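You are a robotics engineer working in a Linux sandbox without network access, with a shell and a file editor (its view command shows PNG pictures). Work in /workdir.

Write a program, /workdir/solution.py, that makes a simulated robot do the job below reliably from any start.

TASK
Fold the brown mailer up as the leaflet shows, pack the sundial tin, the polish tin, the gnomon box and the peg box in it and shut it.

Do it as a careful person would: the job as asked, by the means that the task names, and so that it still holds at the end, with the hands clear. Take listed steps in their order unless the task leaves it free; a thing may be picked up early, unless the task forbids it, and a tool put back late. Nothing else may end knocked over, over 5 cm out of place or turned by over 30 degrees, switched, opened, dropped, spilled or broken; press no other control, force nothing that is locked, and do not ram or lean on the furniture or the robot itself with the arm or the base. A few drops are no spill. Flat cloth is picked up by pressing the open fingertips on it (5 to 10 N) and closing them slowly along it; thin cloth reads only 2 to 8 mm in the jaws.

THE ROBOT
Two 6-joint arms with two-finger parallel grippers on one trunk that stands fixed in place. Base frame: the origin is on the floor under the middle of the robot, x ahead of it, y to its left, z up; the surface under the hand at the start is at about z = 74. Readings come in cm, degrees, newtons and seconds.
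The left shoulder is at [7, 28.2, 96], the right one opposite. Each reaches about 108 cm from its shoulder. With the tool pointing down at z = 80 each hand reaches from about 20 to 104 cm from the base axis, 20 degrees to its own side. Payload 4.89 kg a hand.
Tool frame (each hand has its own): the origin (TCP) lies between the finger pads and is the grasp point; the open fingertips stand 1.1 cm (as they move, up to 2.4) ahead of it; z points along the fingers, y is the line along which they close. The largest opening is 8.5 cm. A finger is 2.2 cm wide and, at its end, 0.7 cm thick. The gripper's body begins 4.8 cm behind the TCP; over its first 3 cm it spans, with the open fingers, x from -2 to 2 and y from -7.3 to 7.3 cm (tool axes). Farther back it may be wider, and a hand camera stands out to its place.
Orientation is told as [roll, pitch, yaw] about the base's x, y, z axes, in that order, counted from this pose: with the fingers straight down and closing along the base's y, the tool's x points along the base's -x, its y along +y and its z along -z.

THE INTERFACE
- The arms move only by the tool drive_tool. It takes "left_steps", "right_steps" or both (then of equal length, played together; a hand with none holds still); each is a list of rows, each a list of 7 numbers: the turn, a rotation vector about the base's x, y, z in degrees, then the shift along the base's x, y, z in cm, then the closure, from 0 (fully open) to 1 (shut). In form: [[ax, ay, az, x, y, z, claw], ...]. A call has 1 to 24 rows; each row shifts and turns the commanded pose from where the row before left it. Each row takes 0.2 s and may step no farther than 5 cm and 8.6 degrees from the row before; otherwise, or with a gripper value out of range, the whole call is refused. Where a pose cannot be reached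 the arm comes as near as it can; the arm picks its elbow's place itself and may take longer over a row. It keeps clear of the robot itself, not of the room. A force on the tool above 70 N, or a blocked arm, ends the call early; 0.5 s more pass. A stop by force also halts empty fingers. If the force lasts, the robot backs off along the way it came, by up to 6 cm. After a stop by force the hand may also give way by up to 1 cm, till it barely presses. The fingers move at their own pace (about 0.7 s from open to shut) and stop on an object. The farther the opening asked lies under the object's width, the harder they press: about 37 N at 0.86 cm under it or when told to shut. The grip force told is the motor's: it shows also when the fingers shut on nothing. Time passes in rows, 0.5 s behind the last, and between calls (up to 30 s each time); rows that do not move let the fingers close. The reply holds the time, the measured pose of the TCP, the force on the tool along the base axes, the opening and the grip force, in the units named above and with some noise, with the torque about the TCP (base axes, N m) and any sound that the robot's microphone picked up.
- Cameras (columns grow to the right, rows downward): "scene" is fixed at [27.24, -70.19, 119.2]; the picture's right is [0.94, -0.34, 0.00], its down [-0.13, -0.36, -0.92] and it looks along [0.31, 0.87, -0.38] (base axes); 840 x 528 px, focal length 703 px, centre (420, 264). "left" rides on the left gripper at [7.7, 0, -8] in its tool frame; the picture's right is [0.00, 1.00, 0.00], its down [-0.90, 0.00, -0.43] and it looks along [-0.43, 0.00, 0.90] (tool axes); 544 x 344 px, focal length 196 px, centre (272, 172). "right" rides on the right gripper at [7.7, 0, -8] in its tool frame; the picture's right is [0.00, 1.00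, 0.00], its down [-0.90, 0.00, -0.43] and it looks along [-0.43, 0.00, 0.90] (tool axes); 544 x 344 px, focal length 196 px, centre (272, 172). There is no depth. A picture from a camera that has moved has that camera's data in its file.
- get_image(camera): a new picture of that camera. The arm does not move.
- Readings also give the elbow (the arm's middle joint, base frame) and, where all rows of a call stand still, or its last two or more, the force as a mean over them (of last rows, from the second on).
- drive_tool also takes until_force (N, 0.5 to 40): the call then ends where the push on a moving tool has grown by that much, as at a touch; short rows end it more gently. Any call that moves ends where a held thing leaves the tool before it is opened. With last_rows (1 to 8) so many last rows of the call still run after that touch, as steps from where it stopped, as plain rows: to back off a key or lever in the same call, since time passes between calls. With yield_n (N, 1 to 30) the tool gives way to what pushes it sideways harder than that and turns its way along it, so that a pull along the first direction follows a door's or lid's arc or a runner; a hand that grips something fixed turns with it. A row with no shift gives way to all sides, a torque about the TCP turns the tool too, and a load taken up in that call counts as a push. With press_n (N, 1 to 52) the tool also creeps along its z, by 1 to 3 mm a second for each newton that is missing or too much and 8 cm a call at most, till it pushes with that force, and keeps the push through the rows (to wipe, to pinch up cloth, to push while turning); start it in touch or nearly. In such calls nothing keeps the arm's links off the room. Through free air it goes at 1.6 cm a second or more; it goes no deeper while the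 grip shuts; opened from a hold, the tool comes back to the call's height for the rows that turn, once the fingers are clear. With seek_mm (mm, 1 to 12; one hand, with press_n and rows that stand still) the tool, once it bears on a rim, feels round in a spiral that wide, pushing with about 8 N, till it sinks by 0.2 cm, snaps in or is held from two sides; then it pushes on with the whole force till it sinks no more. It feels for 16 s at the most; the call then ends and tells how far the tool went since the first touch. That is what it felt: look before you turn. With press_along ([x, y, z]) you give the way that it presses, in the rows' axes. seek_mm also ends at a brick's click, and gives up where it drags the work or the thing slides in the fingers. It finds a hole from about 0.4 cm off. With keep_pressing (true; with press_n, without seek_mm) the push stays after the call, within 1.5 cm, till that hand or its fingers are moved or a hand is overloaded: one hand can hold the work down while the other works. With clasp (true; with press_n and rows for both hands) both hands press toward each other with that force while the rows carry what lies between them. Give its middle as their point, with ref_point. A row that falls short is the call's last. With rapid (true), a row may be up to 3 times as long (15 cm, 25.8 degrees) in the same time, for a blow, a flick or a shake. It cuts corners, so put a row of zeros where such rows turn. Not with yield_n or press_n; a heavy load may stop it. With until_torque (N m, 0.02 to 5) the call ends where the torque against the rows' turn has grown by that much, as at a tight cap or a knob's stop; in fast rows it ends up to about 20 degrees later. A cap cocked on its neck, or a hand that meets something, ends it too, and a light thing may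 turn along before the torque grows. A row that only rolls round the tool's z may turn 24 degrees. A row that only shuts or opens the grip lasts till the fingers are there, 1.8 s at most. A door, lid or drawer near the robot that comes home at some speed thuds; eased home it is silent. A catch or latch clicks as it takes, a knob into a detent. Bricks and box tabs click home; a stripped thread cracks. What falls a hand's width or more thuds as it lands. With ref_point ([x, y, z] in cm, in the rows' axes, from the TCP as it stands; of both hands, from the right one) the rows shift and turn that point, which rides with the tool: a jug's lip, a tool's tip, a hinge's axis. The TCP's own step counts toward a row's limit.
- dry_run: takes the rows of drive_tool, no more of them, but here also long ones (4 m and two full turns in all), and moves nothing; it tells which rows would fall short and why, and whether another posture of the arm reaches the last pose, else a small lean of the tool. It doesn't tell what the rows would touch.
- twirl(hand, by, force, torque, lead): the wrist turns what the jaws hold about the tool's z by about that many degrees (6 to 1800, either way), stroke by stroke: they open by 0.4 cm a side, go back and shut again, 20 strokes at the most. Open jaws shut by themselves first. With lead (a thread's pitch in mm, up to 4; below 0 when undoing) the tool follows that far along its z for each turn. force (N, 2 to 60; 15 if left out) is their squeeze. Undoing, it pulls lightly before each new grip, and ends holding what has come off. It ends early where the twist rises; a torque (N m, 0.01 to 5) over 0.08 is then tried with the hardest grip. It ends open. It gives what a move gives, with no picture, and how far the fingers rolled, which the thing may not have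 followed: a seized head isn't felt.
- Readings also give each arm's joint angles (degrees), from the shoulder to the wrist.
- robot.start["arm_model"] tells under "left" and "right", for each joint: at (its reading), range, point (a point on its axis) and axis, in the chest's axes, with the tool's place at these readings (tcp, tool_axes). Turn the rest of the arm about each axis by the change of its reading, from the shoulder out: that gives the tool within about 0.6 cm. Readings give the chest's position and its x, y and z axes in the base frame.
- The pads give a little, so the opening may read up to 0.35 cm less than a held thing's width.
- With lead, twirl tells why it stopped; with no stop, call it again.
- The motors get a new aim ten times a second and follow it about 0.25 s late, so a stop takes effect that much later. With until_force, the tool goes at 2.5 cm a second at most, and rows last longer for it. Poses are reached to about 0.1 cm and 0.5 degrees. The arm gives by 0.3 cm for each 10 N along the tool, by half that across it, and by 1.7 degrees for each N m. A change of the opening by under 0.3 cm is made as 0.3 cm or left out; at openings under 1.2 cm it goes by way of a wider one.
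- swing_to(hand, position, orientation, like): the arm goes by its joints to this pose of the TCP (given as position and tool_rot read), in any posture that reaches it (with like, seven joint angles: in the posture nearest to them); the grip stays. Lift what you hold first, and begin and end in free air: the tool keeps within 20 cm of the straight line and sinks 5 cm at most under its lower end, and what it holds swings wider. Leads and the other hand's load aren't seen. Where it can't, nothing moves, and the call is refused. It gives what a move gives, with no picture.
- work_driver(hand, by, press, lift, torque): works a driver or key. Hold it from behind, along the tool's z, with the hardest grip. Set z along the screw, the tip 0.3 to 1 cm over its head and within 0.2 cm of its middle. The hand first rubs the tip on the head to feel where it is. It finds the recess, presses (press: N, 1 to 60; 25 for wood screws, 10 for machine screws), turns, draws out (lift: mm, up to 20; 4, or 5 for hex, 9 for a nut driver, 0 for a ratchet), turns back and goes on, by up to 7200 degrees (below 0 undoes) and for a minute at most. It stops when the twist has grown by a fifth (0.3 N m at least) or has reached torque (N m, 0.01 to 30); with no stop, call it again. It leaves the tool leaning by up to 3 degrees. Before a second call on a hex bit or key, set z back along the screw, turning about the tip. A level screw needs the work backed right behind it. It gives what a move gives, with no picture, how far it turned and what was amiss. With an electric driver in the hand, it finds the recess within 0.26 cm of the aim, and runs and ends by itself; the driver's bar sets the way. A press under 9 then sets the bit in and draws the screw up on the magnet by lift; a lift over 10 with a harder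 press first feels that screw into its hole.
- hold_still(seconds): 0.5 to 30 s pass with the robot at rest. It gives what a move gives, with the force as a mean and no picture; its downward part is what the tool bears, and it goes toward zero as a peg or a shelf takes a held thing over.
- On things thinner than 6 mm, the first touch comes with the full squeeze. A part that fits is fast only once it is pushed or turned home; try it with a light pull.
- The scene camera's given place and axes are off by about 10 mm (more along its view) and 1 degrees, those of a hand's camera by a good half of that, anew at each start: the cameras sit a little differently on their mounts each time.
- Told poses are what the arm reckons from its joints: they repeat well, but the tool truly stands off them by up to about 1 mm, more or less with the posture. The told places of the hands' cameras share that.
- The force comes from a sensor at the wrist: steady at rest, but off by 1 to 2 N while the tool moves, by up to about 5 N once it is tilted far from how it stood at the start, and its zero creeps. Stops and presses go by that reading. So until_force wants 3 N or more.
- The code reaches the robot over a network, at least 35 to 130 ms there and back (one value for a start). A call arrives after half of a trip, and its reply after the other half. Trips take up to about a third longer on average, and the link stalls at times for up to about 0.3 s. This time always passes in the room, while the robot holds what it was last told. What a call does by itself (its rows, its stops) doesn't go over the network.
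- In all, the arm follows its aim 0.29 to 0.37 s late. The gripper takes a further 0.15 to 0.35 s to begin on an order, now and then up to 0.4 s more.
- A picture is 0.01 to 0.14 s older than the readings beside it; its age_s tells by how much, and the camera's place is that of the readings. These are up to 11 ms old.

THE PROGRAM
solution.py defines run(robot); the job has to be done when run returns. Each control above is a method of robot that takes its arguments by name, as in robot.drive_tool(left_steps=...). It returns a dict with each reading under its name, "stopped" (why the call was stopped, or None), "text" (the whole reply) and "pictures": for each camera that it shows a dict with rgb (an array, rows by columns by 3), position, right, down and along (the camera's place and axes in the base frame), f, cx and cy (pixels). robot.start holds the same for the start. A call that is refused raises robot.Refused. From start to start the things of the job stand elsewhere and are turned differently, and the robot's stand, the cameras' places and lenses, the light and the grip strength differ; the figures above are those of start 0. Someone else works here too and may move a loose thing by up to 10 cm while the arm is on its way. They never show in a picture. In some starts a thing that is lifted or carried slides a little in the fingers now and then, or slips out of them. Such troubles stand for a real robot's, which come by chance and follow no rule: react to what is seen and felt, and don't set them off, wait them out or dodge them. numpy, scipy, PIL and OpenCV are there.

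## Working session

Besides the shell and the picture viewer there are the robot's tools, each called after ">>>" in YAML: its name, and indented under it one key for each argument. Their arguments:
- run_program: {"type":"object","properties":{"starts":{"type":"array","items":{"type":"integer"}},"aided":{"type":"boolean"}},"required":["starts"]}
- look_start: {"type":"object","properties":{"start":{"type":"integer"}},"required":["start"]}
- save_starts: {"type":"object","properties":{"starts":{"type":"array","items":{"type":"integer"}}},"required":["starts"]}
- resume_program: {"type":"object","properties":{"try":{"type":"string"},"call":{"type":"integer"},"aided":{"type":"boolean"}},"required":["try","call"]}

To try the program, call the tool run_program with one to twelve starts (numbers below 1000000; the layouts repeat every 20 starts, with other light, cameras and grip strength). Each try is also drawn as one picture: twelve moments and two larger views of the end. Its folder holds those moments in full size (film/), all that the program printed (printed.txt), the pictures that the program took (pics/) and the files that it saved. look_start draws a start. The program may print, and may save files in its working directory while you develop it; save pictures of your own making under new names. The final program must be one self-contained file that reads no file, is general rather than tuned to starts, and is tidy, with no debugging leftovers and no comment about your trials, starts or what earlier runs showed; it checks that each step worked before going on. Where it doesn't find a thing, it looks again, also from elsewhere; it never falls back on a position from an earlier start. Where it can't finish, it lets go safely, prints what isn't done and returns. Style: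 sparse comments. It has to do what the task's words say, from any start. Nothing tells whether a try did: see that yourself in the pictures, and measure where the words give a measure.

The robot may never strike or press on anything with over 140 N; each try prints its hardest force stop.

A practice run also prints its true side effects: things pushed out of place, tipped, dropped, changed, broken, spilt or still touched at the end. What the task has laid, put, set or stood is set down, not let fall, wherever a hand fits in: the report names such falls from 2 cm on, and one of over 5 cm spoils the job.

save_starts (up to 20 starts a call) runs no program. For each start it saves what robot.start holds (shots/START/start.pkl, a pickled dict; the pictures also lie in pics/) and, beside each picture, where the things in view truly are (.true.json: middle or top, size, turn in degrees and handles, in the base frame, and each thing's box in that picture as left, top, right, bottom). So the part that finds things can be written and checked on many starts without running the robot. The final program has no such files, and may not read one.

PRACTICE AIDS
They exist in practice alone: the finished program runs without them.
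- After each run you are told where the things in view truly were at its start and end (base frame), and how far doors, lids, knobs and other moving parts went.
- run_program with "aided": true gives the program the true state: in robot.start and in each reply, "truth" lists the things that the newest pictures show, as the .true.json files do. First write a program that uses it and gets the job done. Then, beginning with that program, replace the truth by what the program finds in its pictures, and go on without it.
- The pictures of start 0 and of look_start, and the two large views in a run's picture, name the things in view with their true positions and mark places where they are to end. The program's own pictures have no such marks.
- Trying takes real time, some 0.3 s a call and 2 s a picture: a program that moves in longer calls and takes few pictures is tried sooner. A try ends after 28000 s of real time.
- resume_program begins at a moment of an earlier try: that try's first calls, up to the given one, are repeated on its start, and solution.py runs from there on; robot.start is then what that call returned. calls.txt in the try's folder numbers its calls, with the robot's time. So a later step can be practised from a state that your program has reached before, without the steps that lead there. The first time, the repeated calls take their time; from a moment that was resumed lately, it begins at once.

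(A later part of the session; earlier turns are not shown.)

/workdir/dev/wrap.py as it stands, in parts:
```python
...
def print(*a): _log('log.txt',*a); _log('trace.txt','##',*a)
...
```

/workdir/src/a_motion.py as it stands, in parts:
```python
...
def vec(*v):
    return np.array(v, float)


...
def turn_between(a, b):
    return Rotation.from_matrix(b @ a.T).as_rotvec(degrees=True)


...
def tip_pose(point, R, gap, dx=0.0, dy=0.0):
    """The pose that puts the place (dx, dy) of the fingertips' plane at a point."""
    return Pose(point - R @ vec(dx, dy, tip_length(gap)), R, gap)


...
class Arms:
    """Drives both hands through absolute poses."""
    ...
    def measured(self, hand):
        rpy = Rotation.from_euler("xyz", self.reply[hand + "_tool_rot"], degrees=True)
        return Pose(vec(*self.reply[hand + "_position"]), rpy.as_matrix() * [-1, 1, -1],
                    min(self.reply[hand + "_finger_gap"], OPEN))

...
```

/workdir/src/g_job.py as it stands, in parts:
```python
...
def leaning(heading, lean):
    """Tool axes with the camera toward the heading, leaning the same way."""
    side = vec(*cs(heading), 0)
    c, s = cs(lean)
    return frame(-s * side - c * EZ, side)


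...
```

>>> run_program:
  starts: [1,3,7,8,10,11,14,15]
  aided: true

```text
start 1: the program ran to its end; ended at 1223 s after 529 calls; force stops 0; side effects: none; picture: runs/047_start1/film.png
truly, at the start (base frame, cm): brown mailer middle [53.3, -0.7, 74.1], turned -92.0 degrees; sundial tin middle [81.4, -21.2, 74.9], turned 78.0 degrees; brown mailer inside top [53.7, -0.7, 74.3], turned -92.0 degrees; polish tin middle [69.5, -25.4, 74.9], turned -99.0 degrees; gnomon box middle [61.1, 28.2, 74.8], turned -153.0 degrees; peg box middle [73.1, 32.3, 74.8], turned -119.0 degrees; brown mailer left inner wall middle [53.8, 18.0, 74.1], turned to 0.0 degrees (shut 90.0, open 0.0); brown mailer left wall top middle [53.8, 14.8, 74.1], turned to 0.0 degrees (shut 90.0, open 0.0); brown mailer left back ear middle [62.3, 10.7, 74.1], turned to 0.0 degrees (shut 90.0, open 0.0); brown mailer left outer wall middle [53.7, 11.6, 74.1], turned to 0.0 degrees (shut 90.0, open 0.0); brown mailer left lid wing middle [71.2, 9.2, 74.1], turned to 0.0 degrees (shut 90.0, open 0.0); brown mailer right inner wall middle [52.8, -19.3, 74.1], turned to 0.0 degrees (shut 90.0, open 0.0); brown mailer right wall top middle [52.9, -16.2, 74.1], turned to 0.0 degrees (shut 90.0, open 0.0); brown mailer left front ear middle [45.0, 11.2, 74.1], turned to 0.0 degrees (shut 90.0, open 0.0); brown mailer right outer wall middle [53.0, -12.9, 74.1], turned to -0.0 degrees (shut 90.0, open 0.0); brown mailer right front ear middle [44.4, -12.0, 74.1], turned to 0.0 degrees (shut 90.0, open 0.0)
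truly, at the end (base frame, cm): brown mailer left wall top middle [58.0, 9.5, 79.9], turned to 93.1 degrees (shut 90.0, open 0.0); brown mailer right wall top middle [59.4, -8.5, 80.0], turned to 89.7 degrees (shut 90.0, open 0.0); brown mailer left lid wing middle [58.0, 8.7, 77.8], turned to 89.2 degrees (shut 90.0, open 0.0); brown mailer right lid wing middle [59.2, -7.7, 77.8], turned to 88.8 degrees (shut 90.0, open 0.0); brown mailer left outer wall middle [58.0, 9.9, 77.1], turned to 89.5 degrees (shut 90.0, open 0.0); brown mailer right outer wall middle [59.4, -8.8, 77.1], turned to 89.5 degrees (shut 90.0, open 0.0); brown mailer left inner wall middle [58.1, 9.1, 77.1], turned to 86.2 degrees (shut 90.0, open 0.0); brown mailer right inner wall middle [59.3, -8.1, 77.1], turned to 89.6 degrees (shut 90.0, open 0.0); brown mailer lid middle [58.7, 0.5, 80.0], turned to 88.5 degrees (shut 90.0, open 0.0); brown mailer tuck flap middle [53.1, 0.1, 77.4], turned to 91.0 degrees (shut 90.0, open 0.0); brown mailer front wall middle [52.8, 0.1, 77.0], turned to 89.2 degrees (shut 90.0, open 0.0); brown mailer back wall middle [64.5, 1.0, 77.1], turned to 91.2 degrees (shut 90.0, open 0.0)
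truly, parts that move: brown mailer left inner wall turns from 90 (shut) to 0 (open) degrees: 0 at the start, 0 to 100.1 on the way, 86.2 at the end; brown mailer left wall top turns from 90 (shut) to 0 (open) degrees: 0 at the start, 0 to 99.7 on the way, 93.1 at the end; brown mailer left back ear turns from 90 (shut) to 0 (open) degrees: 0 at the start, 0 to 143 on the way, 89.5 at the end; brown mailer left outer wall turns from 90 (shut) to 0 (open) degrees: 0 at the start, 0 to 90.4 on the way, 89.5 at the end; brown mailer left lid wing turns from 90 (shut) to 0 (open) degrees: 0 at the start, -2 to 158.8 on the way, 89.2 at the end; brown mailer right inner wall turns from 90 (shut) to 0 (open) degrees: 0 at the start, 0 to 110.7 on the way, 89.6 at the end; brown mailer right wall top turns from 90 (shut) to 0 (open) degrees: 0 at the start, 0 to 99.5 on the way, 89.7 at the end; brown mailer left front ear turns from 90 (shut) to 0 (open) degrees: 0 at the start, 0 to 139.8 on the way, 89.5 at the end

start 3: the program ran to its end; ended at 1159 s after 515 calls; force stops 0; side effects: none; picture: runs/047_start3/film.png
truly, at the start (base frame, cm): brown mailer middle [51.7, -8.8, 74.1], turned -112.0 degrees; sundial tin middle [52.1, -40.6, 74.9], turned 166.0 degrees; brown mailer inside top [52.1, -8.9, 74.3], turned -112.0 degrees; polish tin middle [61.5, -37.1, 74.9], turned 29.0 degrees; gnomon box middle [46.6, 15.5, 74.8], turned 68.0 degrees; peg box middle [69.7, 12.5, 74.8], turned 11.0 degrees; brown mailer left inner wall middle [58.9, 8.5, 74.1], turned to 0.0 degrees (shut 90.0, open 0.0); brown mailer left wall top middle [57.7, 5.5, 74.1], turned to 0.0 degrees (shut 90.0, open 0.0); brown mailer left outer wall middle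 [56.4, 2.5, 74.1], turned to -0.0 degrees (shut 90.0, open 0.0); brown mailer right lid wing middle [64.0, -25.0, 74.1], turned to 0.0 degrees (shut 90.0, open 0.0); brown mailer left back ear middle [64.2, -1.4, 74.1], turned to 0.0 degrees (shut 90.0, open 0.0); brown mailer left front ear middle [48.2, 5.3, 74.1], turned to -0.0 degrees (shut 90.0, open 0.0); brown mailer right back ear middle [55.3, -22.8, 74.1], turned to 0.0 degrees (shut 90.0, open 0.0); brown mailer right inner wall middle [44.6, -26.0, 74.1], turned to 0.0 degrees (shut 90.0, open 0.0); brown mailer right wall top middle [45.8, -23.1, 74.1], turned to 0.0 degrees (shut 90.0, open 0.0); brown mailer left lid wing middle [71.9, -5.9, 74.1], turned to 0.0 degrees (shut 90.0, open 0.0)
truly, at the end (base frame, cm): brown mailer right wall top middle [54.6, -8.2, 80.0], turned to 89.8 degrees (shut 90.0, open 0.0); brown mailer left wall top middle [53.2, 9.8, 80.0], turned to 89.6 degrees (shut 90.0, open 0.0); brown mailer right lid wing middle [54.4, -7.5, 77.9], turned to 88.8 degrees (shut 90.0, open 0.0); brown mailer left lid wing middle [53.2, 9.0, 77.9], turned to 88.8 degrees (shut 90.0, open 0.0); brown mailer right outer wall middle [54.6, -8.6, 77.1], turned to 89.5 degrees (shut 90.0, open 0.0); brown mailer left outer wall middle [53.2, 10.1, 77.1], turned to 89.5 degrees (shut 90.0, open 0.0); brown mailer lid middle [53.9, 0.8, 80.0], turned to 88.4 degrees (shut 90.0, open 0.0); brown mailer tuck flap middle [48.2, 0.3, 77.5], turned to 91.1 degrees (shut 90.0, open 0.0); brown mailer front wall middle [48.0, 0.3, 77.0], turned to 89.2 degrees (shut 90.0, open 0.0); brown mailer back wall middle [59.7, 1.2, 77.1], turned to 91.2 degrees (shut 90.0, open 0.0)
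truly, parts that move: brown mailer left inner wall turns from 90 (shut) to 0 (open) degrees: 0 at the start, 0 to 109.8 on the way, 89.7 at the end; brown mailer left wall top turns from 90 (shut) to 0 (open) degrees: 0 at the start, 0 to 99.7 on the way, 89.6 at the end; brown mailer left outer wall turns from 90 (shut) to 0 (open) degrees: -0 at the start, -0 to 90.4 on the way, 89.5 at the end; brown mailer right lid wing turns from 90 (shut) to 0 (open) degrees: 0 at the start, -1.5 to 154.2 on the way, 88.8 at the end; brown mailer left back ear turns from 90 (shut) to 0 (open) degrees: 0 at the start, 0 to 140.8 on the way, 89.5 at the end; brown mailer left front ear turns from 90 (shut) to 0 (open) degrees: -0 at the start, -0 to 139.9 on the way, 89.5 at the end; brown mailer right back ear turns from 90 (shut) to 0 (open) degrees: 0 at the start, 0 to 142.9 on the way, 89.5 at the end; brown mailer right inner wall turns from 90 (shut) to 0 (open) degrees: 0 at the start, 0 to 110.4 on the way, 89.5 at the end

start 7: the program ran to its end; ended at 1229 s after 535 calls; force stops 0; side effects: none; picture: runs/047_start7/film.png
truly, at the start (base frame, cm): brown mailer middle [64.1, 8.7, 74.1], turned 146.0 degrees; sundial tin middle [63.8, -33.1, 74.9], turned -48.0 degrees; brown mailer inside top [63.9, 8.4, 74.3], turned 146.0 degrees; polish tin middle [61.3, -24.4, 74.9], turned -17.0 degrees; gnomon box middle [54.7, 32.4, 74.8], turned 125.0 degrees; peg box middle [69.2, 30.5, 74.8], turned 29.0 degrees; brown mailer left lid wing middle [62.9, -11.6, 74.1], turned to 0.0 degrees (shut 90.0, open 0.0); brown mailer tuck flap middle [49.8, -12.7, 74.1], turned to -0.0 degrees (shut 90.0, open 0.0); brown mailer left back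 ear middle [68.9, -4.9, 74.1], turned to 0.0 degrees (shut 90.0, open 0.0); brown mailer lid middle [54.4, -5.8, 74.1], turned to -0.0 degrees (shut 90.0, open 0.0); brown mailer back wall middle [59.2, 1.4, 74.1], turned to -0.0 degrees (shut 90.0, open 0.0); brown mailer right inner wall middle [48.6, 19.1, 74.1], turned to 0.0 degrees (shut 90.0, open 0.0); brown mailer right wall top middle [51.2, 17.3, 74.1], turned to 0.0 degrees (shut 90.0, open 0.0); brown mailer right front ear middle [59.3, 22.4, 74.1], turned to -0.0 degrees (shut 90.0, open 0.0); brown mailer left outer wall middle [74.3, 1.9, 74.1], turned to -0.0 degrees (shut 90.0, open 0.0); brown mailer left wall top middle [77.0, 0.1, 74.1], turned to 0.0 degrees (shut 90.0, open 0.0)
truly, at the end (base frame, cm): brown mailer right wall top middle [60.4, -8.8, 79.9], turned to 92.6 degrees (shut 90.0, open 0.0); brown mailer left wall top middle [58.7, 9.2, 79.9], turned to 90.9 degrees (shut 90.0, open 0.0); brown mailer right lid wing middle [60.3, -8.0, 77.7], turned to 88.9 degrees (shut 90.0, open 0.0); brown mailer left lid wing middle [58.7, 8.4, 77.7], turned to 88.9 degrees (shut 90.0, open 0.0); brown mailer right outer wall middle [60.4, -9.1, 77.1], turned to 89.5 degrees (shut 90.0, open 0.0); brown mailer left outer wall middle [58.6, 9.5, 77.1], turned to 89.5 degrees (shut 90.0, open 0.0); brown mailer right inner wall middle [60.3, -8.4, 77.1], turned to 86.7 degrees (shut 90.0, open 0.0); brown mailer left inner wall middle [58.7, 8.8, 77.1], turned to 88.4 degrees (shut 90.0, open 0.0); brown mailer lid middle [59.6, 0.2, 79.8], turned to 90.3 degrees (shut 90.0, open 0.0); brown mailer tuck flap middle [53.9, -0.3, 77.1], turned to 89.3 degrees (shut 90.0, open 0.0); brown mailer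 front wall middle [53.6, -0.4, 77.0], turned to 89.2 degrees (shut 90.0, open 0.0); brown mailer back wall middle [65.3, 0.8, 77.1], turned to 91.2 degrees (shut 90.0, open 0.0)
truly, parts that move: brown mailer left lid wing turns from 90 (shut) to 0 (open) degrees: 0 at the start, -2.6 to 157.6 on the way, 88.9 at the end; brown mailer tuck flap turns from 90 (shut) to 0 (open) degrees: -0 at the start, -39 to 113.2 on the way, 89.3 at the end; brown mailer left back ear turns from 90 (shut) to 0 (open) degrees: 0 at the start, 0 to 142.7 on the way, 89.5 at the end; brown mailer lid turns from 90 (shut) to 0 (open) degrees: -0 at the start, -6.7 to 90.3 on the way, 90.3 at the end; brown mailer back wall turns from 90 (shut) to 0 (open) degrees: -0 at the start, -0 to 124.3 on the way, 91.2 at the end; brown mailer right inner wall turns from 90 (shut) to 0 (open) degrees: 0 at the start, 0 to 109.6 on the way, 86.7 at the end; brown mailer right wall top turns from 90 (shut) to 0 (open) degrees: 0 at the start, 0 to 99.6 on the way, 92.6 at the end; brown mailer right front ear turns from 90 (shut) to 0 (open) degrees: -0 at the start, -0 to 137.2 on the way, 89.5 at the end

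start 8: the program ran to its end; ended at 571 s after 332 calls; force stops 0; side effects: none; picture: runs/047_start8/film.png
truly, at the start (base frame, cm): brown mailer middle [46.4, 2.8, 74.1], turned -77.0 degrees; sundial tin middle [37.6, -20.5, 74.9], turned -37.0 degrees; brown mailer inside top [46.8, 2.9, 74.3], turned -77.0 degrees; polish tin middle [53.1, -27.4, 74.9], turned -44.0 degrees; gnomon box middle [49.5, 26.4, 74.8], turned -35.0 degrees; peg box middle [41.4, 31.2, 74.8], turned -85.0 degrees; brown mailer left back ear middle [52.1, 16.1, 74.1], turned to 0.0 degrees (shut 90.0, open 0.0); brown mailer left inner wall middle [42.1, 21.0, 74.1], turned to 0.0 degrees (shut 90.0, open 0.0); brown mailer left lid wing middle [61.1, 17.0, 74.1], turned to 0.0 degrees (shut 90.0, open 0.0); brown mailer left wall top middle [42.8, 17.9, 74.1], turned to 0.0 degrees (shut 90.0, open 0.0); brown mailer left outer wall middle [43.5, 14.8, 74.1], turned to -0.0 degrees (shut 90.0, open 0.0); brown mailer right inner wall middle [50.7, -15.3, 74.1], turned to 0.0 degrees (shut 90.0, open 0.0); brown mailer right wall top middle [50.0, -12.2, 74.1], turned to 0.0 degrees (shut 90.0, open 0.0); brown mailer right back ear middle [57.5, -6.4, 74.1], turned to 0.0 degrees (shut 90.0, open 0.0); brown mailer right outer wall middle [49.2, -9.1, 74.1], turned to -0.0 degrees (shut 90.0, open 0.0); brown mailer back wall middle [55.0, 4.9, 74.1], turned to -0.0 degrees (shut 90.0, open 0.0)
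truly, at the end (base frame, cm): brown mailer middle [46.4, 2.8, 74.1], turned -77.0 degrees; sundial tin middle [37.8, -22.4, 74.9], turned -44.0 degrees; brown mailer inside top [46.8, 2.9, 74.3], turned -77.0 degrees; polish tin middle [53.1, -27.4, 74.9], turned -44.0 degrees; gnomon box middle [49.5, 26.4, 74.8], turned -35.0 degrees; peg box middle [41.4, 31.2, 74.8], turned -85.0 degrees; brown mailer left lid wing middle [61.1, 17.0, 74.1], turned to 0.0 degrees (shut 90.0, open 0.0); brown mailer tuck flap middle [71.4, 8.8, 74.1], turned to -0.0 degrees (shut 90.0, open 0.0); leaflet middle [90.5, -2.3, 87.3], turned -84.0 degrees; brown mailer lid middle [63.3, 6.9, 74.1], turned to -0.0 degrees (shut 90.0, open 0.0); brown mailer left back ear middle [52.1, 16.1, 74.1], turned to 0.0 degrees (shut 90.0, open 0.0); brown mailer right lid wing middle [65.9, -3.1, 74.1], turned to 0.0 degrees (shut 90.0, open 0.0); brown mailer right inner wall middle [50.7, -15.3, 74.1], turned to 0.0 degrees (shut 90.0, open 0.0); brown mailer right back ear middle [57.5, -6.4, 74.1], turned to 0.0 degrees (shut 90.0, open 0.0); brown mailer right wall top middle [50.0, -12.2, 74.1], turned to 0.0 degrees (shut 90.0, open 0.0); brown mailer back wall middle [55.0, 4.9, 74.1], turned to -0.0 degrees (shut 90.0, open 0.0)
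truly, parts that move: brown mailer left back ear turns from 90 (shut) to 0 (open) degrees: 0 at the start, 0 to 0 on the way, 0 at the end; brown mailer left inner wall turns from 90 (shut) to 0 (open) degrees: 0 at the start, 0 to 0 on the way, 0 at the end; brown mailer left lid wing turns from 90 (shut) to 0 (open) degrees: 0 at the start, 0 to 0 on the way, 0 at the end; brown mailer left wall top turns from 90 (shut) to 0 (open) degrees: 0 at the start, 0 to 0 on the way, 0 at the end; brown mailer left outer wall turns from 90 (shut) to 0 (open) degrees: -0 at the start, -0 to -0 on the way, -0 at the end; brown mailer right inner wall turns from 90 (shut) to 0 (open) degrees: 0 at the start, 0 to 0 on the way, 0 at the end; brown mailer right wall top turns from 90 (shut) to 0 (open) degrees: 0 at the start, 0 to 0 on the way, 0 at the end; brown mailer right back ear turns from 90 (shut) to 0 (open) degrees: 0 at the start, 0 to 0 on the way, 0 at the end

start 10: the program ran to its end; ended at 1232 s after 536 calls; force stops 0; side effects: none; picture: runs/047_start10/film.png
truly, at the start (base frame, cm): brown mailer middle [57.1, -12.6, 74.1], turned -22.0 degrees; sundial tin middle [49.0, -34.3, 74.9], turned -79.0 degrees; brown mailer inside top [57.2, -12.3, 74.3], turned -22.0 degrees; polish tin middle [61.8, -34.5, 74.9], turned 49.0 degrees; gnomon box middle [40.1, 12.8, 74.8], turned -81.0 degrees; peg box middle [63.0, 24.6, 74.8], turned -27.0 degrees; brown mailer left lid wing middle [54.1, 7.5, 74.1], turned to 0.0 degrees (shut 90.0, open 0.0); brown mailer tuck flap middle [66.8, 11.2, 74.1], turned to -0.0 degrees (shut 90.0, open 0.0); brown mailer lid middle [63.7, 3.5, 74.1], turned to -0.0 degrees (shut 90.0,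 open 0.0); brown mailer left back ear middle [49.6, -0.2, 74.1], turned to 0.0 degrees (shut 90.0, open 0.0); brown mailer back wall middle [60.4, -4.5, 74.1], turned to -0.0 degrees (shut 90.0, open 0.0); brown mailer left outer wall middle [45.7, -8.0, 74.1], turned to -0.0 degrees (shut 90.0, open 0.0); brown mailer left wall top middle [42.7, -6.8, 74.1], turned to 0.0 degrees (shut 90.0, open 0.0); brown mailer right lid wing middle [73.3, -0.3, 74.1], turned to 0.0 degrees (shut 90.0, open 0.0); brown mailer left inner wall middle [39.8, -5.6, 74.1], turned to 0.0 degrees (shut 90.0, open 0.0); brown mailer front wall middle [53.8, -20.8, 74.1], turned to 0.0 degrees (shut 90.0, open 0.0)
truly, at the end (base frame, cm): brown mailer right wall top middle [49.5, -8.6, 79.9], turned to 91.3 degrees (shut 90.0, open 0.0); brown mailer left wall top middle [48.6, 9.4, 79.9], turned to 92.0 degrees (shut 90.0, open 0.0); brown mailer right lid wing middle [49.5, -7.9, 77.6], turned to 88.9 degrees (shut 90.0, open 0.0); brown mailer left lid wing middle [48.7, 8.6, 77.6], turned to 88.9 degrees (shut 90.0, open 0.0); brown mailer right outer wall middle [49.5, -9.0, 77.1], turned to 89.5 degrees (shut 90.0, open 0.0); brown mailer left outer wall middle [48.6, 9.7, 77.1], turned to 89.5 degrees (shut 90.0, open 0.0); brown mailer right inner wall middle [49.5, -8.3, 77.1], turned to 88.0 degrees (shut 90.0, open 0.0); brown mailer left inner wall middle [48.7, 9.0, 77.1], turned to 87.2 degrees (shut 90.0, open 0.0); brown mailer lid middle [49.1, 0.4, 79.8], turned to 90.5 degrees (shut 90.0, open 0.0); brown mailer tuck flap middle [43.4, 0.1, 77.0], turned to 89.1 degrees (shut 90.0, open 0.0); brown mailer front wall middle [43.2, 0.1, 77.0], turned to 89.1 degrees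 (shut 90.0, open 0.0)
truly, parts that move: brown mailer left lid wing turns from 90 (shut) to 0 (open) degrees: 0 at the start, -1.8 to 157 on the way, 88.9 at the end; brown mailer tuck flap turns from 90 (shut) to 0 (open) degrees: -0 at the start, -38.9 to 115.2 on the way, 89.1 at the end; brown mailer lid turns from 90 (shut) to 0 (open) degrees: -0 at the start, -6.2 to 90.5 on the way, 90.5 at the end; brown mailer left back ear turns from 90 (shut) to 0 (open) degrees: 0 at the start, 0 to 143.7 on the way, 89.5 at the end; brown mailer back wall turns from 90 (shut) to 0 (open) degrees: -0 at the start, -0 to 124.3 on the way, 89.4 at the end; brown mailer left outer wall turns from 90 (shut) to 0 (open) degrees: -0 at the start, -0 to 90.4 on the way, 89.5 at the end; brown mailer left wall top turns from 90 (shut) to 0 (open) degrees: 0 at the start, 0 to 99.3 on the way, 92 at the end; brown mailer right lid wing turns from 90 (shut) to 0 (open) degrees: 0 at the start, -1.5 to 153.9 on the way, 88.9 at the end

start 11: the program ran to its end; ended at 1135 s after 500 calls; force stops 0; side effects: none; picture: runs/047_start11/film.png
truly, at the start (base frame, cm): brown mailer middle [40.9, 3.1, 74.1], turned -67.0 degrees; sundial tin middle [46.3, -26.8, 74.9], turned 107.0 degrees; brown mailer inside top [41.2, 3.3, 74.3], turned -67.0 degrees; polish tin middle [58.9, -13.8, 74.9], turned 177.0 degrees; gnomon box middle [43.5, 38.9, 74.8], turned -4.0 degrees; peg box middle [58.9, 27.2, 74.8], turned 16.0 degrees; brown mailer left lid wing middle [53.1, 19.4, 74.1], turned to 0.0 degrees (shut 90.0, open 0.0); brown mailer right inner wall middle [48.1, -14.1, 74.1], turned to 0.0 degrees (shut 90.0, open 0.0); brown mailer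 right wall top middle [46.9, -11.2, 74.1], turned to 0.0 degrees (shut 90.0, open 0.0); brown mailer right outer wall middle [45.6, -8.2, 74.1], turned to -0.0 degrees (shut 90.0, open 0.0); brown mailer left back ear middle [44.4, 17.2, 74.1], turned to 0.0 degrees (shut 90.0, open 0.0); brown mailer tuck flap middle [64.6, 13.1, 74.1], turned to -0.0 degrees (shut 90.0, open 0.0); brown mailer right back ear middle [53.3, -4.2, 74.1], turned to 0.0 degrees (shut 90.0, open 0.0); brown mailer lid middle [56.9, 9.9, 74.1], turned to -0.0 degrees (shut 90.0, open 0.0); brown mailer right front ear middle [37.4, -10.9, 74.1], turned to -0.0 degrees (shut 90.0, open 0.0); brown mailer right lid wing middle [61.1, 0.4, 74.1], turned to 0.0 degrees (shut 90.0, open 0.0)
truly, at the end (base frame, cm): brown mailer left wall top middle [43.7, 11.7, 79.9], turned to 92.3 degrees (shut 90.0, open 0.0); brown mailer right wall top middle [44.7, -6.3, 79.9], turned to 92.4 degrees (shut 90.0, open 0.0); brown mailer right lid wing middle [44.6, -5.5, 77.8], turned to 88.9 degrees (shut 90.0, open 0.0); brown mailer left lid wing middle [43.6, 10.9, 77.8], turned to 88.9 degrees (shut 90.0, open 0.0); brown mailer left outer wall middle [43.6, 12.0, 77.1], turned to 89.5 degrees (shut 90.0, open 0.0); brown mailer right outer wall middle [44.7, -6.6, 77.1], turned to 89.5 degrees (shut 90.0, open 0.0); brown mailer right inner wall middle [44.7, -5.9, 77.1], turned to 86.9 degrees (shut 90.0, open 0.0); brown mailer left inner wall middle [43.7, 11.3, 77.1], turned to 87.0 degrees (shut 90.0, open 0.0); brown mailer lid middle [44.2, 2.7, 79.9], turned to 89.0 degrees (shut 90.0, open 0.0); brown mailer tuck flap middle [38.6, 2.4, 77.4], turned to 90.6 degrees (shut 90.0, open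 0.0); brown mailer front wall middle [38.3, 2.4, 77.0], turned to 89.2 degrees (shut 90.0, open 0.0)
truly, parts that move: brown mailer left lid wing turns from 90 (shut) to 0 (open) degrees: 0 at the start, -2.7 to 155.3 on the way, 88.9 at the end; brown mailer right inner wall turns from 90 (shut) to 0 (open) degrees: 0 at the start, 0 to 109.8 on the way, 86.9 at the end; brown mailer right wall top turns from 90 (shut) to 0 (open) degrees: 0 at the start, 0 to 99.7 on the way, 92.4 at the end; brown mailer right outer wall turns from 90 (shut) to 0 (open) degrees: -0 at the start, -0 to 90.4 on the way, 89.5 at the end; brown mailer left back ear turns from 90 (shut) to 0 (open) degrees: 0 at the start, 0 to 143.7 on the way, 89.5 at the end; brown mailer tuck flap turns from 90 (shut) to 0 (open) degrees: -0 at the start, -38.9 to 113.7 on the way, 90.6 at the end; brown mailer right back ear turns from 90 (shut) to 0 (open) degrees: 0 at the start, 0 to 143.6 on the way, 89.5 at the end; brown mailer lid turns from 90 (shut) to 0 (open) degrees: -0 at the start, -5.7 to 89 on the way, 89 at the end

start 14: the program ran to its end; ended at 1211 s after 503 calls; force stops 0; side effects: none; picture: runs/047_start14/film.png
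truly, at the start (base frame, cm): brown mailer middle [53.9, -9.5, 74.1], turned -101.0 degrees; sundial tin middle [61.6, -39.2, 74.9], turned -14.0 degrees; brown mailer inside top [54.3, -9.6, 74.3], turned -101.0 degrees; polish tin middle [53.1, -37.9, 74.9], turned -24.0 degrees; gnomon box middle [57.3, 21.3, 74.8], turned -7.0 degrees; peg box middle [65.9, 28.9, 74.8], turned 86.0 degrees; brown mailer left inner wall middle [57.6, 8.8, 74.1], turned to 0.0 degrees (shut 90.0, open 0.0); brown mailer left wall top middle [57.0, 5.7, 74.1], turned to 0.0 degrees (shut 90.0, open 0.0); brown mailer left outer wall middle [56.3, 2.5, 74.1], turned to -0.0 degrees (shut 90.0, open 0.0); brown mailer left front ear middle [47.7, 3.6, 74.1], turned to -0.0 degrees (shut 90.0, open 0.0); brown mailer left back ear middle [64.7, 0.1, 74.1], turned to 0.0 degrees (shut 90.0, open 0.0); brown mailer right inner wall middle [50.2, -27.8, 74.1], turned to 0.0 degrees (shut 90.0, open 0.0); brown mailer right wall top middle [50.8, -24.7, 74.1], turned to 0.0 degrees (shut 90.0, open 0.0); brown mailer right outer wall middle [51.5, -21.5, 74.1], turned to -0.0 degrees (shut 90.0, open 0.0); brown mailer right back ear middle [60.1, -22.6, 74.1], turned to 0.0 degrees (shut 90.0, open 0.0); brown mailer right front ear middle [43.1, -19.2, 74.1], turned to -0.0 degrees (shut 90.0, open 0.0)
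truly, at the end (base frame, cm): brown mailer left wall top middle [58.4, 9.5, 80.0], turned to 88.5 degrees (shut 90.0, open 0.0); brown mailer right wall top middle [59.0, -8.5, 80.0], turned to 89.0 degrees (shut 90.0, open 0.0); brown mailer right lid wing middle [58.9, -7.7, 77.8], turned to 88.9 degrees (shut 90.0, open 0.0); brown mailer left lid wing middle [58.3, 8.8, 77.8], turned to 88.9 degrees (shut 90.0, open 0.0); brown mailer left outer wall middle [58.3, 9.9, 77.1], turned to 89.5 degrees (shut 90.0, open 0.0); brown mailer right outer wall middle [59.0, -8.8, 77.1], turned to 89.5 degrees (shut 90.0, open 0.0); brown mailer left inner wall middle [58.4, 9.2, 77.1], turned to 90.8 degrees (shut 90.0, open 0.0); brown mailer right inner wall middle [59.0, -8.1, 77.1], turned to 90.3 degrees (shut 90.0, open 0.0); brown mailer lid middle [58.7, 0.5, 80.0], turned to 88.7 degrees (shut 90.0, open 0.0); brown mailer tuck flap middle [53.0, 0.3, 77.4], turned to 90.9 degrees (shut 90.0, open 0.0); brown mailer front wall middle [52.7, 0.3, 77.0], turned to 89.2 degrees (shut 90.0, open 0.0)
truly, parts that move: brown mailer left inner wall turns from 90 (shut) to 0 (open) degrees: 0 at the start, 0 to 108 on the way, 90.8 at the end; brown mailer left wall top turns from 90 (shut) to 0 (open) degrees: 0 at the start, 0 to 99.5 on the way, 88.5 at the end; brown mailer left outer wall turns from 90 (shut) to 0 (open) degrees: -0 at the start, -0 to 90.4 on the way, 89.5 at the end; brown mailer left front ear turns from 90 (shut) to 0 (open) degrees: -0 at the start, -0 to 136.9 on the way, 89.5 at the end; brown mailer left back ear turns from 90 (shut) to 0 (open) degrees: 0 at the start, 0 to 143 on the way, 89.5 at the end; brown mailer right inner wall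 turns from 90 (shut) to 0 (open) degrees: 0 at the start, 0 to 107.7 on the way, 90.3 at the end; brown mailer right wall top turns from 90 (shut) to 0 (open) degrees: 0 at the start, 0 to 99.7 on the way, 89 at the end; brown mailer right outer wall turns from 90 (shut) to 0 (open) degrees: -0 at the start, -0 to 90.4 on the way, 89.5 at the end

start 15: the program ran to its end; ended at 1280 s after 534 calls; force stops 0; side effects: none; picture: runs/047_start15/film.png
truly, at the start (base frame, cm): brown mailer middle [56.8, 8.4, 74.1], turned -64.0 degrees; sundial tin middle [48.4, -19.1, 74.9], turned -97.0 degrees; brown mailer inside top [57.1, 8.6, 74.3], turned -64.0 degrees; polish tin middle [45.1, -7.4, 74.9], turned 54.0 degrees; gnomon box middle [61.0, 44.5, 74.8], turned 93.0 degrees; peg box middle [47.5, 39.7, 74.8], turned 27.0 degrees; brown mailer right front ear middle [54.2, -5.9, 74.1], turned to -0.0 degrees (shut 90.0, open 0.0); brown mailer right outer wall middle [62.2, -2.6, 74.1], turned to -0.0 degrees (shut 90.0, open 0.0); brown mailer right wall top middle [63.7, -5.5, 74.1], turned to 0.0 degrees (shut 90.0, open 0.0); brown mailer right inner wall middle [65.1, -8.3, 74.1], turned to 0.0 degrees (shut 90.0, open 0.0); brown mailer front wall middle [48.9, 4.5, 74.1], turned to 0.0 degrees (shut 90.0, open 0.0); brown mailer left inner wall middle [48.5, 25.1, 74.1], turned to 0.0 degrees (shut 90.0, open 0.0); brown mailer right back ear middle [69.7, 1.9, 74.1], turned to 0.0 degrees (shut 90.0, open 0.0); brown mailer left wall top middle [49.9, 22.3, 74.1], turned to 0.0 degrees (shut 90.0, open 0.0); brown mailer left back ear middle [59.4, 22.6, 74.1], turned to 0.0 degrees (shut 90.0, open 0.0); brown mailer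 left lid wing middle [67.9, 25.5, 74.1], turned to 0.0 degrees (shut 90.0, open 0.0)
truly, at the end (base frame, cm): brown mailer left wall top middle [53.3, 14.7, 80.0], turned to 90.1 degrees (shut 90.0, open 0.0); brown mailer right wall top middle [53.9, -3.3, 80.0], turned to 88.5 degrees (shut 90.0, open 0.0); brown mailer left lid wing middle [53.3, 13.9, 77.7], turned to 89.6 degrees (shut 90.0, open 0.0); brown mailer right lid wing middle [53.9, -2.5, 77.7], turned to 88.9 degrees (shut 90.0, open 0.0); brown mailer left outer wall middle [53.3, 15.1, 77.1], turned to 89.5 degrees (shut 90.0, open 0.0); brown mailer right outer wall middle [54.0, -3.6, 77.1], turned to 89.5 degrees (shut 90.0, open 0.0); brown mailer left inner wall middle [53.3, 14.4, 77.1], turned to 89.2 degrees (shut 90.0, open 0.0); brown mailer right inner wall middle [53.9, -2.9, 77.1], turned to 90.8 degrees (shut 90.0, open 0.0); brown mailer lid middle [53.7, 5.7, 79.8], turned to 90.5 degrees (shut 90.0, open 0.0); brown mailer tuck flap middle [48.0, 5.5, 77.1], turned to 89.1 degrees (shut 90.0, open 0.0); brown mailer front wall middle [47.7, 5.5, 77.0], turned to 89.3 degrees (shut 90.0, open 0.0)
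truly, parts that move: brown mailer right front ear turns from 90 (shut) to 0 (open) degrees: -0 at the start, -0 to 135.3 on the way, 89.5 at the end; brown mailer right outer wall turns from 90 (shut) to 0 (open) degrees: -0 at the start, -0 to 90.4 on the way, 89.5 at the end; brown mailer right wall top turns from 90 (shut) to 0 (open) degrees: 0 at the start, 0 to 98.5 on the way, 88.5 at the end; brown mailer right inner wall turns from 90 (shut) to 0 (open) degrees: 0 at the start, 0 to 110.6 on the way, 90.8 at the end; brown mailer front wall turns from 90 (shut) to 0 (open) degrees: 0 at the start, 0 to 124.1 on the way, 89.3 at the end; brown mailer left inner wall turns from 90 (shut) to 0 (open) degrees: 0 at the start, 0 to 109.1 on the way, 89.2 at the end; brown mailer right back ear turns from 90 (shut) to 0 (open) degrees: 0 at the start, 0 to 142.7 on the way, 89.5 at the end; brown mailer left wall top turns from 90 (shut) to 0 (open) degrees: 0 at the start, 0 to 99.6 on the way, 90.1 at the end
```

```bash
cd /workdir && ./G | grep -v "look\|STEP\| set \|tray" | cut -c1-200
```

```text
== 047_start1
14 z73.98 edge 42.8 right -46.0 depth 92.0
688 c279 seat_tabs |r[9.1 -0.93 2.73] F[3 -1 8] g0.95 G24 heard: click, click
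743 c304 close_wall |l[-9.05 -1.05 1.21] F[1 -1 1] g0.95 stopped in row 16 (left hand): the held thing left the tool; the comma heard: click, click
1223 END (sun, ([4.68, 2.61, 1.22])) (pol, ([5.25, -2.14, 1.22])) (gno, ([-5.59, 0.52, 1.12])) (peg, ([-0.17, -0.86, 1.12]))
== 047_start10
15 z73.97 edge 33.2 right -46.0 depth 80.8
720 c298 seat_tabs |r[8.98 -0.98 2.88] F[2 -3 11] g0.97 G26 heard: click, click
779 c323 close_wall |l[-9.01 -0.95 1.07] F[1 1 1] g1.04 stopped in row 20 (left hand): the held thing left the tool; the comma heard: click, click
1232 END (sun, ([4.71, 2.59, 1.23])) (pol, ([5.29, -2.15, 1.23])) (gno, ([-5.59, 0.56, 1.13])) (peg, ([-0.36, -1.08, 1.13]))
== 047_start11
15 z73.96 edge 28.0 right -36.0 depth 72.8
640 c263 seat_tabs |r[9.11 -0.94 2.74] F[3 -2 5] g0.94 G25 heard: click, click
696 c288 close_wall |l[-9.06 -1.07 1.13] F[3 1 -2] g1.05 stopped in row 20 (left hand): the held thing left the tool; the comma heard: click, click
1135 END (sun, ([4.63, 2.62, 1.24])) (pol, ([5.17, -2.21, 1.24])) (gno, ([-5.58, 0.77, 1.14])) (peg, ([-0.15, -0.72, 1.14]))
== 047_start14
15 z74.11 edge 43.2 right -50.8 depth 89.2
664 c259 seat_tabs |r[9.03 -0.98 3.1] F[-1 0 0] g0.97 G40 heard: click, click
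753 c295 seat_tabs |l[-8.93 -1.09 3.02] F[3 1 1] g0.97 G40 heard: click, click
1211 END (sun, ([4.85, 2.61, 1.09])) (pol, ([5.4 , -2.21, 1.09])) (gno, ([-5.51, 0.72, 0.99])) (peg, ([-0.35, -0.73, 0.99]))
== 047_start15
15 z74.08 edge 38.0 right -31.2 depth 86.0
689 c272 seat_tabs |r[9.03 -1.02 2.99] F[2 -3 9] g0.95 G31 heard: click, click
771 c307 seat_tabs |l[-9. -0.95 3.] F[2 0 1] g0.95 G42 heard: click, click
1280 END (sun, ([4.75, 2.67, 1.12])) (pol, ([5.38, -2.25, 1.12])) (gno, ([-5.54, 0.42, 1.02])) (peg, ([-0.38, -0.86, 1.02]))
== 047_start3
15 z74.04 edge 38.0 right -50.8 depth 86.8
65 Putting the peg box aside: the peg box slipped out.
662 c279 seat_tabs |r[8.97 -0.92 3.04] F[2 -2 11] g0.97 G26 heard: click, click
728 c308 seat_tabs |l[-9.05 -0.91 2.98] F[4 2 8] g0.97 G26 heard: click, click
1159 END (sun, ([4.75, 2.62, 1.16])) (pol, ([5.3 , -2.23, 1.16])) (gno, ([-5.52, 0.65, 1.06])) (peg, ([-0.31, -0.83, 1.06]))
== 047_start7
14 z74.03 edge 43.2 right -46.0 depth 93.2
721 c297 seat_tabs |r[9.05 -0.94 2.94] F[2 0 7] g0.95 G23 heard: click, click
778 c322 close_wall |l[-8.92 -0.99 1.2] F[1 1 0] g1.01 stopped in row 19 (left hand): the held thing left the tool; the comma heard: click, click
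1229 END (sun, ([4.72, 2.6 , 1.17])) (pol, ([5.29, -2.18, 1.17])) (gno, ([-5.48, 0.82, 1.07])) (peg, ([-0.42, -0.85, 1.07]))
== 047_start8
14 z74.04 edge 33.2 right -36.0 depth 80.0
34 Putting the sundial tin aside: a pose was out of reach.
69 Putting the sundial tin aside: a pose was out of reach.
105 Putting the sundial tin aside: a pose was out of reach.
141 Putting the sundial tin aside: a pose was out of reach.
168 Putting the sundial tin aside: a pose was out of reach.
203 Putting the sundial tin aside: a pose was out of reach.
238 Putting the sundial tin aside: a pose was out of reach.
274 Putting the sundial tin aside: a pose was out of reach.
309 Putting the sundial tin aside: a pose was out of reach.
345 Putting the sundial tin aside: a pose was out of reach.
380 Putting the sundial tin aside: a pose was out of reach.
415 Putting the sundial tin aside: a pose was out of reach.
450 Putting the sundial tin aside: a pose was out of reach.
485 Putting the sundial tin aside: a pose was out of reach.
520 Putting the sundial tin aside: a pose was out of reach.
555 Putting the sundial tin aside: a pose was out of reach.
571 FAILED Trouble(the sundial tin is still in the way)
```

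```bash
cd /workdir && ./G 047_start8 trace | head -60 | cut -c1-330; sed -n 18,40p runs/047_start8/calls.txt | cut -c1-400
```

```text
== 047_start8
0 ## STEP 0 c0 find the things
2 c1 views_from |l[6.51 17.52 34.69] F[-2 -1 0] g8.5 |r[6.51 -17.56 34.66] F[0 -1 -1] g8.5 
4 c4 views_from |l[20.16 24.72 34.6] F[-1 0 0] g8.5 |r[20.18 -24.73 34.57] F[0 -1 0] g8.5 
8 c7 views_from |l[-13.93 4.56 16.78] F[-1 0 0] g8.5 |r[12.12 -1.69 16.74] F[0 0 0] g8.5 
12 c10 views_from |l[-13.44 7.38 10.59] F[1 -1 0] g8.5 |r[12.99 1.04 10.54] F[0 0 0] g8.5 
14 c13 views_from |l[-17.61 0.09 26.14] F[-1 0 0] g8.5 |r[13.35 -7.32 26.07] F[1 1 0] g8.5 
14 sight sundial tin 10 (([37.5 , -20.77, 74.04]), 0.23) (err, ([-0.1 , -0.27, 0.04]), 38)
14 sight polish tin 10 (([53.01, -27.54, 74.04]), 0.16) (err, ([-0.09, -0.14, 0.04]), 42)
14 sight gnomon box 10 (([49.63, 26.4 , 74.04]), 0.12) (err, ([0.13, -0. , 0.09]), 0)
14 sight peg box 10 (([41.43, 31.18, 74.04]), 0.13) (err, ([0.03, -0.02, 0.09]), 1)
14 ## look c15 [0.96, 0.95] (46.4,2.8,-76.7) err(-0.01,0.00,0.3) 
14 ## z74.04 edge 33.2 right -36.0 depth 80.0
14 ## STEP 1 c15 raise the back wall
19 c16 stand_aside |l[-31.25 3.28 26.13] F[0 0 0] g8.5 
22 c17 pick |r[20.83 -14.38 24.97] F[0 0 1] g8.5 
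24 c18 views_from |r[20.81 -14.45 9.99] F[0 0 1] g8.5 
24 sight sundial tin 1 (([37.61, -20.62, 74.04]), 0.13) (err, ([0.01, -0.12, 0.04]), 30)
25 c20 approach |r[20.77 -14.21 4.55] F[0 -1 2] g7.44 
27 c21 approach |r[20.76 -14.16 1.41] F[0 -1 1] g7.44 
30 c22 pick |r[20.79 -13.99 0.89] F[0 0 2] g5.2 G18 
32 c23 pick |r[20.77 -14.02 3.44] F[0 0 0] g5.2 G18 
34 c24 carry |r[28.16 -15.15 3.48] F[-1 0 0] g5.2 G18 
34 ## Putting the sundial tin aside: a pose was out of reach.
36 c25 carry |l[-31.1 3.32 26.04] F[-1 0 0] g8.5 |r[20.67 -13.97 3.29] F[0 0 0] g5.2 G18 
37 c26 set_down |r[20.76 -13.95 1.91] F[0 0 0] g5.2 G18 
40 c27 set_down |r[20.76 -13.94 0.88] F[-1 1 1] g5.2 G18 stopped in row 13 (right hand): the force on the tool changed by as mu
42 c28 set_down |l[-31.1 3.32 26.04] F[-1 0 0] g8.5 |r[20.75 -13.99 1.04] F[-1 0 0] g6.01 
42 ## set sundial tin [37.61 -20.62 74.04] [37.7, -20.6, 74.9]
45 c29 back_off |l[-31.1 3.32 26.04] F[-1 0 0] g8.5 |r[20.13 -16.45 23.28] F[0 0 0] g6.01 
45 sight sundial tin 0 None None
45 sight polish tin 0 None None
45 sight gnomon box 0 None None
45 sight peg box 0 None None
48 c30 views_from |l[-11.53 15.2 34.67] F[1 -2 0] g8.5 |r[22.54 7.16 34.69] F[1 0 -1] g8.5 
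50 c33 views_from |l[-15.4 30.15 34.63] F[0 0 0] g8.5 |r[32.63 18.74 34.59] F[1 0 0] g8.5 
50 sight sundial tin 4 (([37.5 , -20.73, 74.04]), 0.31) (err, ([-0.2 , -0.13, 0.04]), -13)
50 sight polish tin 4 (([53. , -27.55, 74.04]), 0.27) (err, ([-0.1 , -0.15, 0.04]), 29)
50 sight gnomon box 4 (([49.56, 26.33, 74.04]), 0.28) (err, ([0.06, -0.07, 0.09]), 0)
50 sight peg box 4 (([41.31, 31.16, 74.04]), 0.3) (err, ([-0.09, -0.04, 0.09]), -1)
54 c36 stand_aside |l[-31.05 3.4 25.96] F[0 0 0] g8.5 
57 c37 pick |r[20.71 -14.38 24.9] F[0 0 0] g8.48 
59 c38 views_from |r[20.67 -14.45 9.94] F[0 0 1] g8.5 
59 sight sundial tin 1 (([37.66, -20.75, 74.04]), 0.13) (err, ([-0.04, -0.15, 0.04]), 45)
60 c40 approach |r[20.74 -14.16 4.63] F[0 0 1] g7.41 
62 c41 approach |r[20.78 -14.09 1.38] F[0 1 1] g7.41 
65 c42 pick |r[20.82 -13.94 0.86] F[0 1 2] g5.2 G18 
67 c43 pick |r[20.83 -13.96 3.4] F[0 0 -1] g5.2 G18 
69 c44 carry |r[28.54 -15.16 3.42] F[-1 0 0] g5.2 G18 
69 ## Putting the sundial tin aside: a pose was out of reach.
71 c45 carry |l[-31.18 3.37 26.08] F[0 1 0] g8.5 |r[20.97 -13.91 3.33] F[0 -1 0] g5.2 G18 
73 c46 set_down |r[20.97 -13.91 1.98] F[0 1 0] g5.2 G18 
76 c47 set_down |r[20.96 -13.85 0.87] F[0 1 1] g5.2 G18 stopped in row 13 (right hand): the force on the tool changed by as mu
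77 c48 set_down |l[-31.11 3.36 26.] F[0 0 0] g8.5 |r[20.95 -13.9 1.04] F[1 0 1] g6.01 
77 ## set sundial tin [37.66 -20.75 74.04] [37.7, -20.8, 74.9]
80 c49 back_off |l[-31.11 3.35 26.] F[-1 0 1] g8.5 |r[20.35 -16.42 23.28] F[0 0 0] g6.01 
80 sight sundial tin 0 None None
80 sight polish tin 0 None None
80 sight gnomon box 0 None None
80 sight peg box 0 None None
18 23.7 s drive_tool
19 23.7 s get_image
20 25.1 s drive_tool
21 27.2 s drive_tool
22 29.9 s drive_tool
23 31.8 s drive_tool
24 33.6 s drive_tool
25 35.5 s drive_tool
26 37.2 s drive_tool
27 40.3 s drive_tool
28 41.8 s drive_tool
29 44.6 s drive_tool
30 47.9 s drive_tool
31 48.0 s get_image
32 48.0 s get_image
33 50.2 s drive_tool
34 50.2 s get_image
35 50.3 s get_image
36 54.0 s drive_tool
37 56.9 s drive_tool
38 59.0 s drive_tool
39 59.1 s get_image
40 60.4 s drive_tool
```

View /workdir/runs/047_start3/film.png

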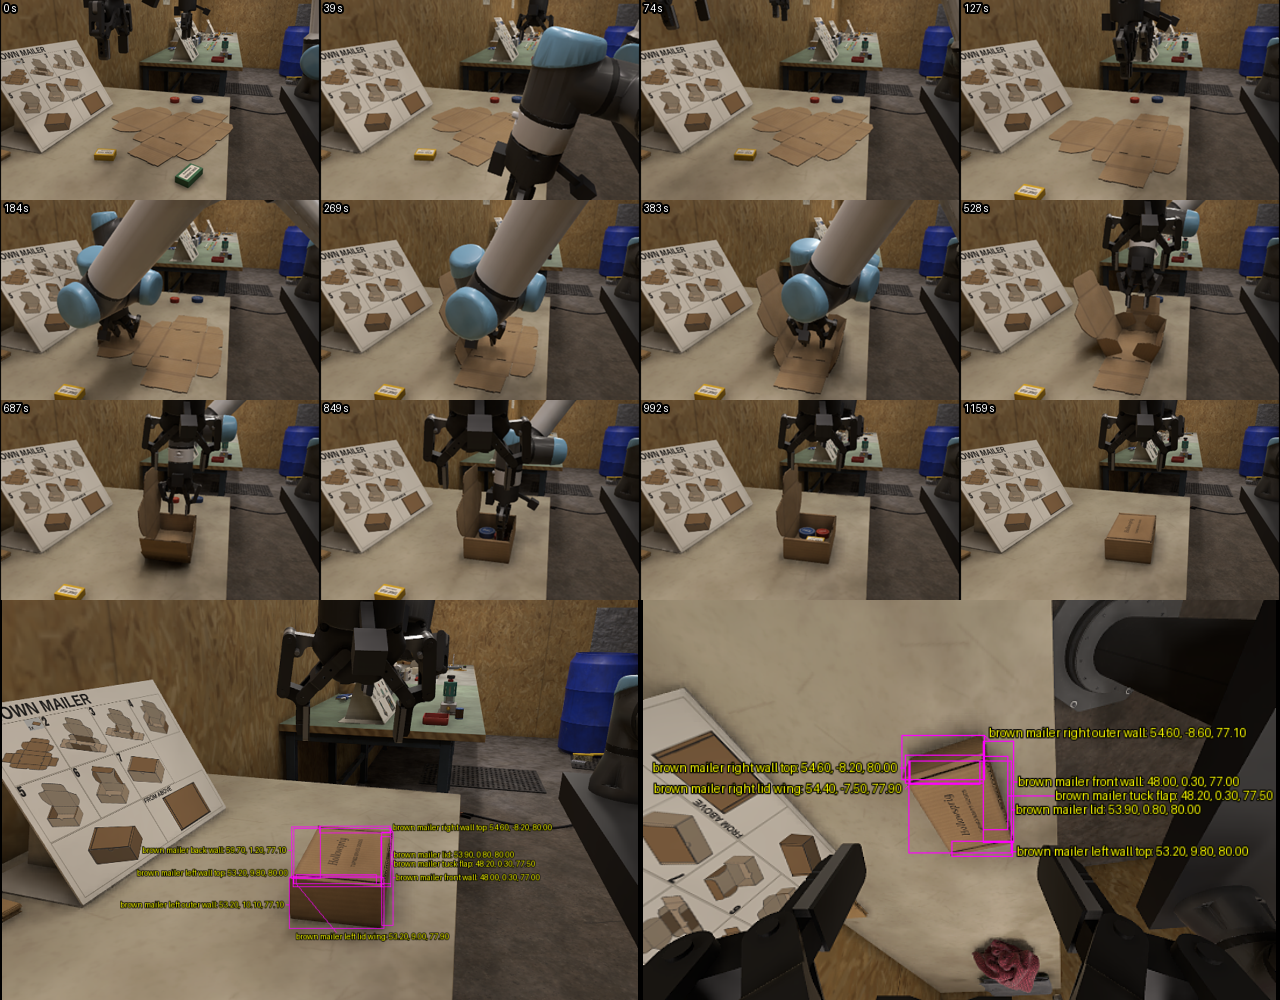

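```bash
cd /workdir && cat > dev/extra.py <<'E'
def run(robot):
    arms=Arms(robot); out=open('log.txt','w')
    first=True
    for hand in ('right',):
      for heading,lean in ((180,0),(180,9),(180,18),(120,18),(240,18),(90,18),(270,18)):
        for z in (0.75,9,24):
            row=[]
            for y in (-55,-45,-35,-28,-20,-10,0,15,30):
                here=arms.measured(hand); rows=[]
                xs=list(range(50,21,-2))
                for x in xs:
                    p=tip_pose(vec(x,y,74+z),leaning(heading,lean),5)
                    rows.append(np.r_[turn_between(here.R,p.R),p.p-here.p,0.4].tolist()); here=p
                r=robot.dry_run(**{hand+'_steps':rows})
                if first: builtins.print(r['text'],file=out); first=False
                m=re.findall(r'rows? (\d+)',r['text'])
                row.append(xs[int(m[0])-1] if m else 0)
                if y==-28 and z==0.75 and heading==180 and lean==18: builtins.print(r['text'],file=out)
            builtins.print(hand,heading,lean,z,row,file=out)
    out.close()
E
./B && rm dev/extra.py
```

```text
(no output)
```

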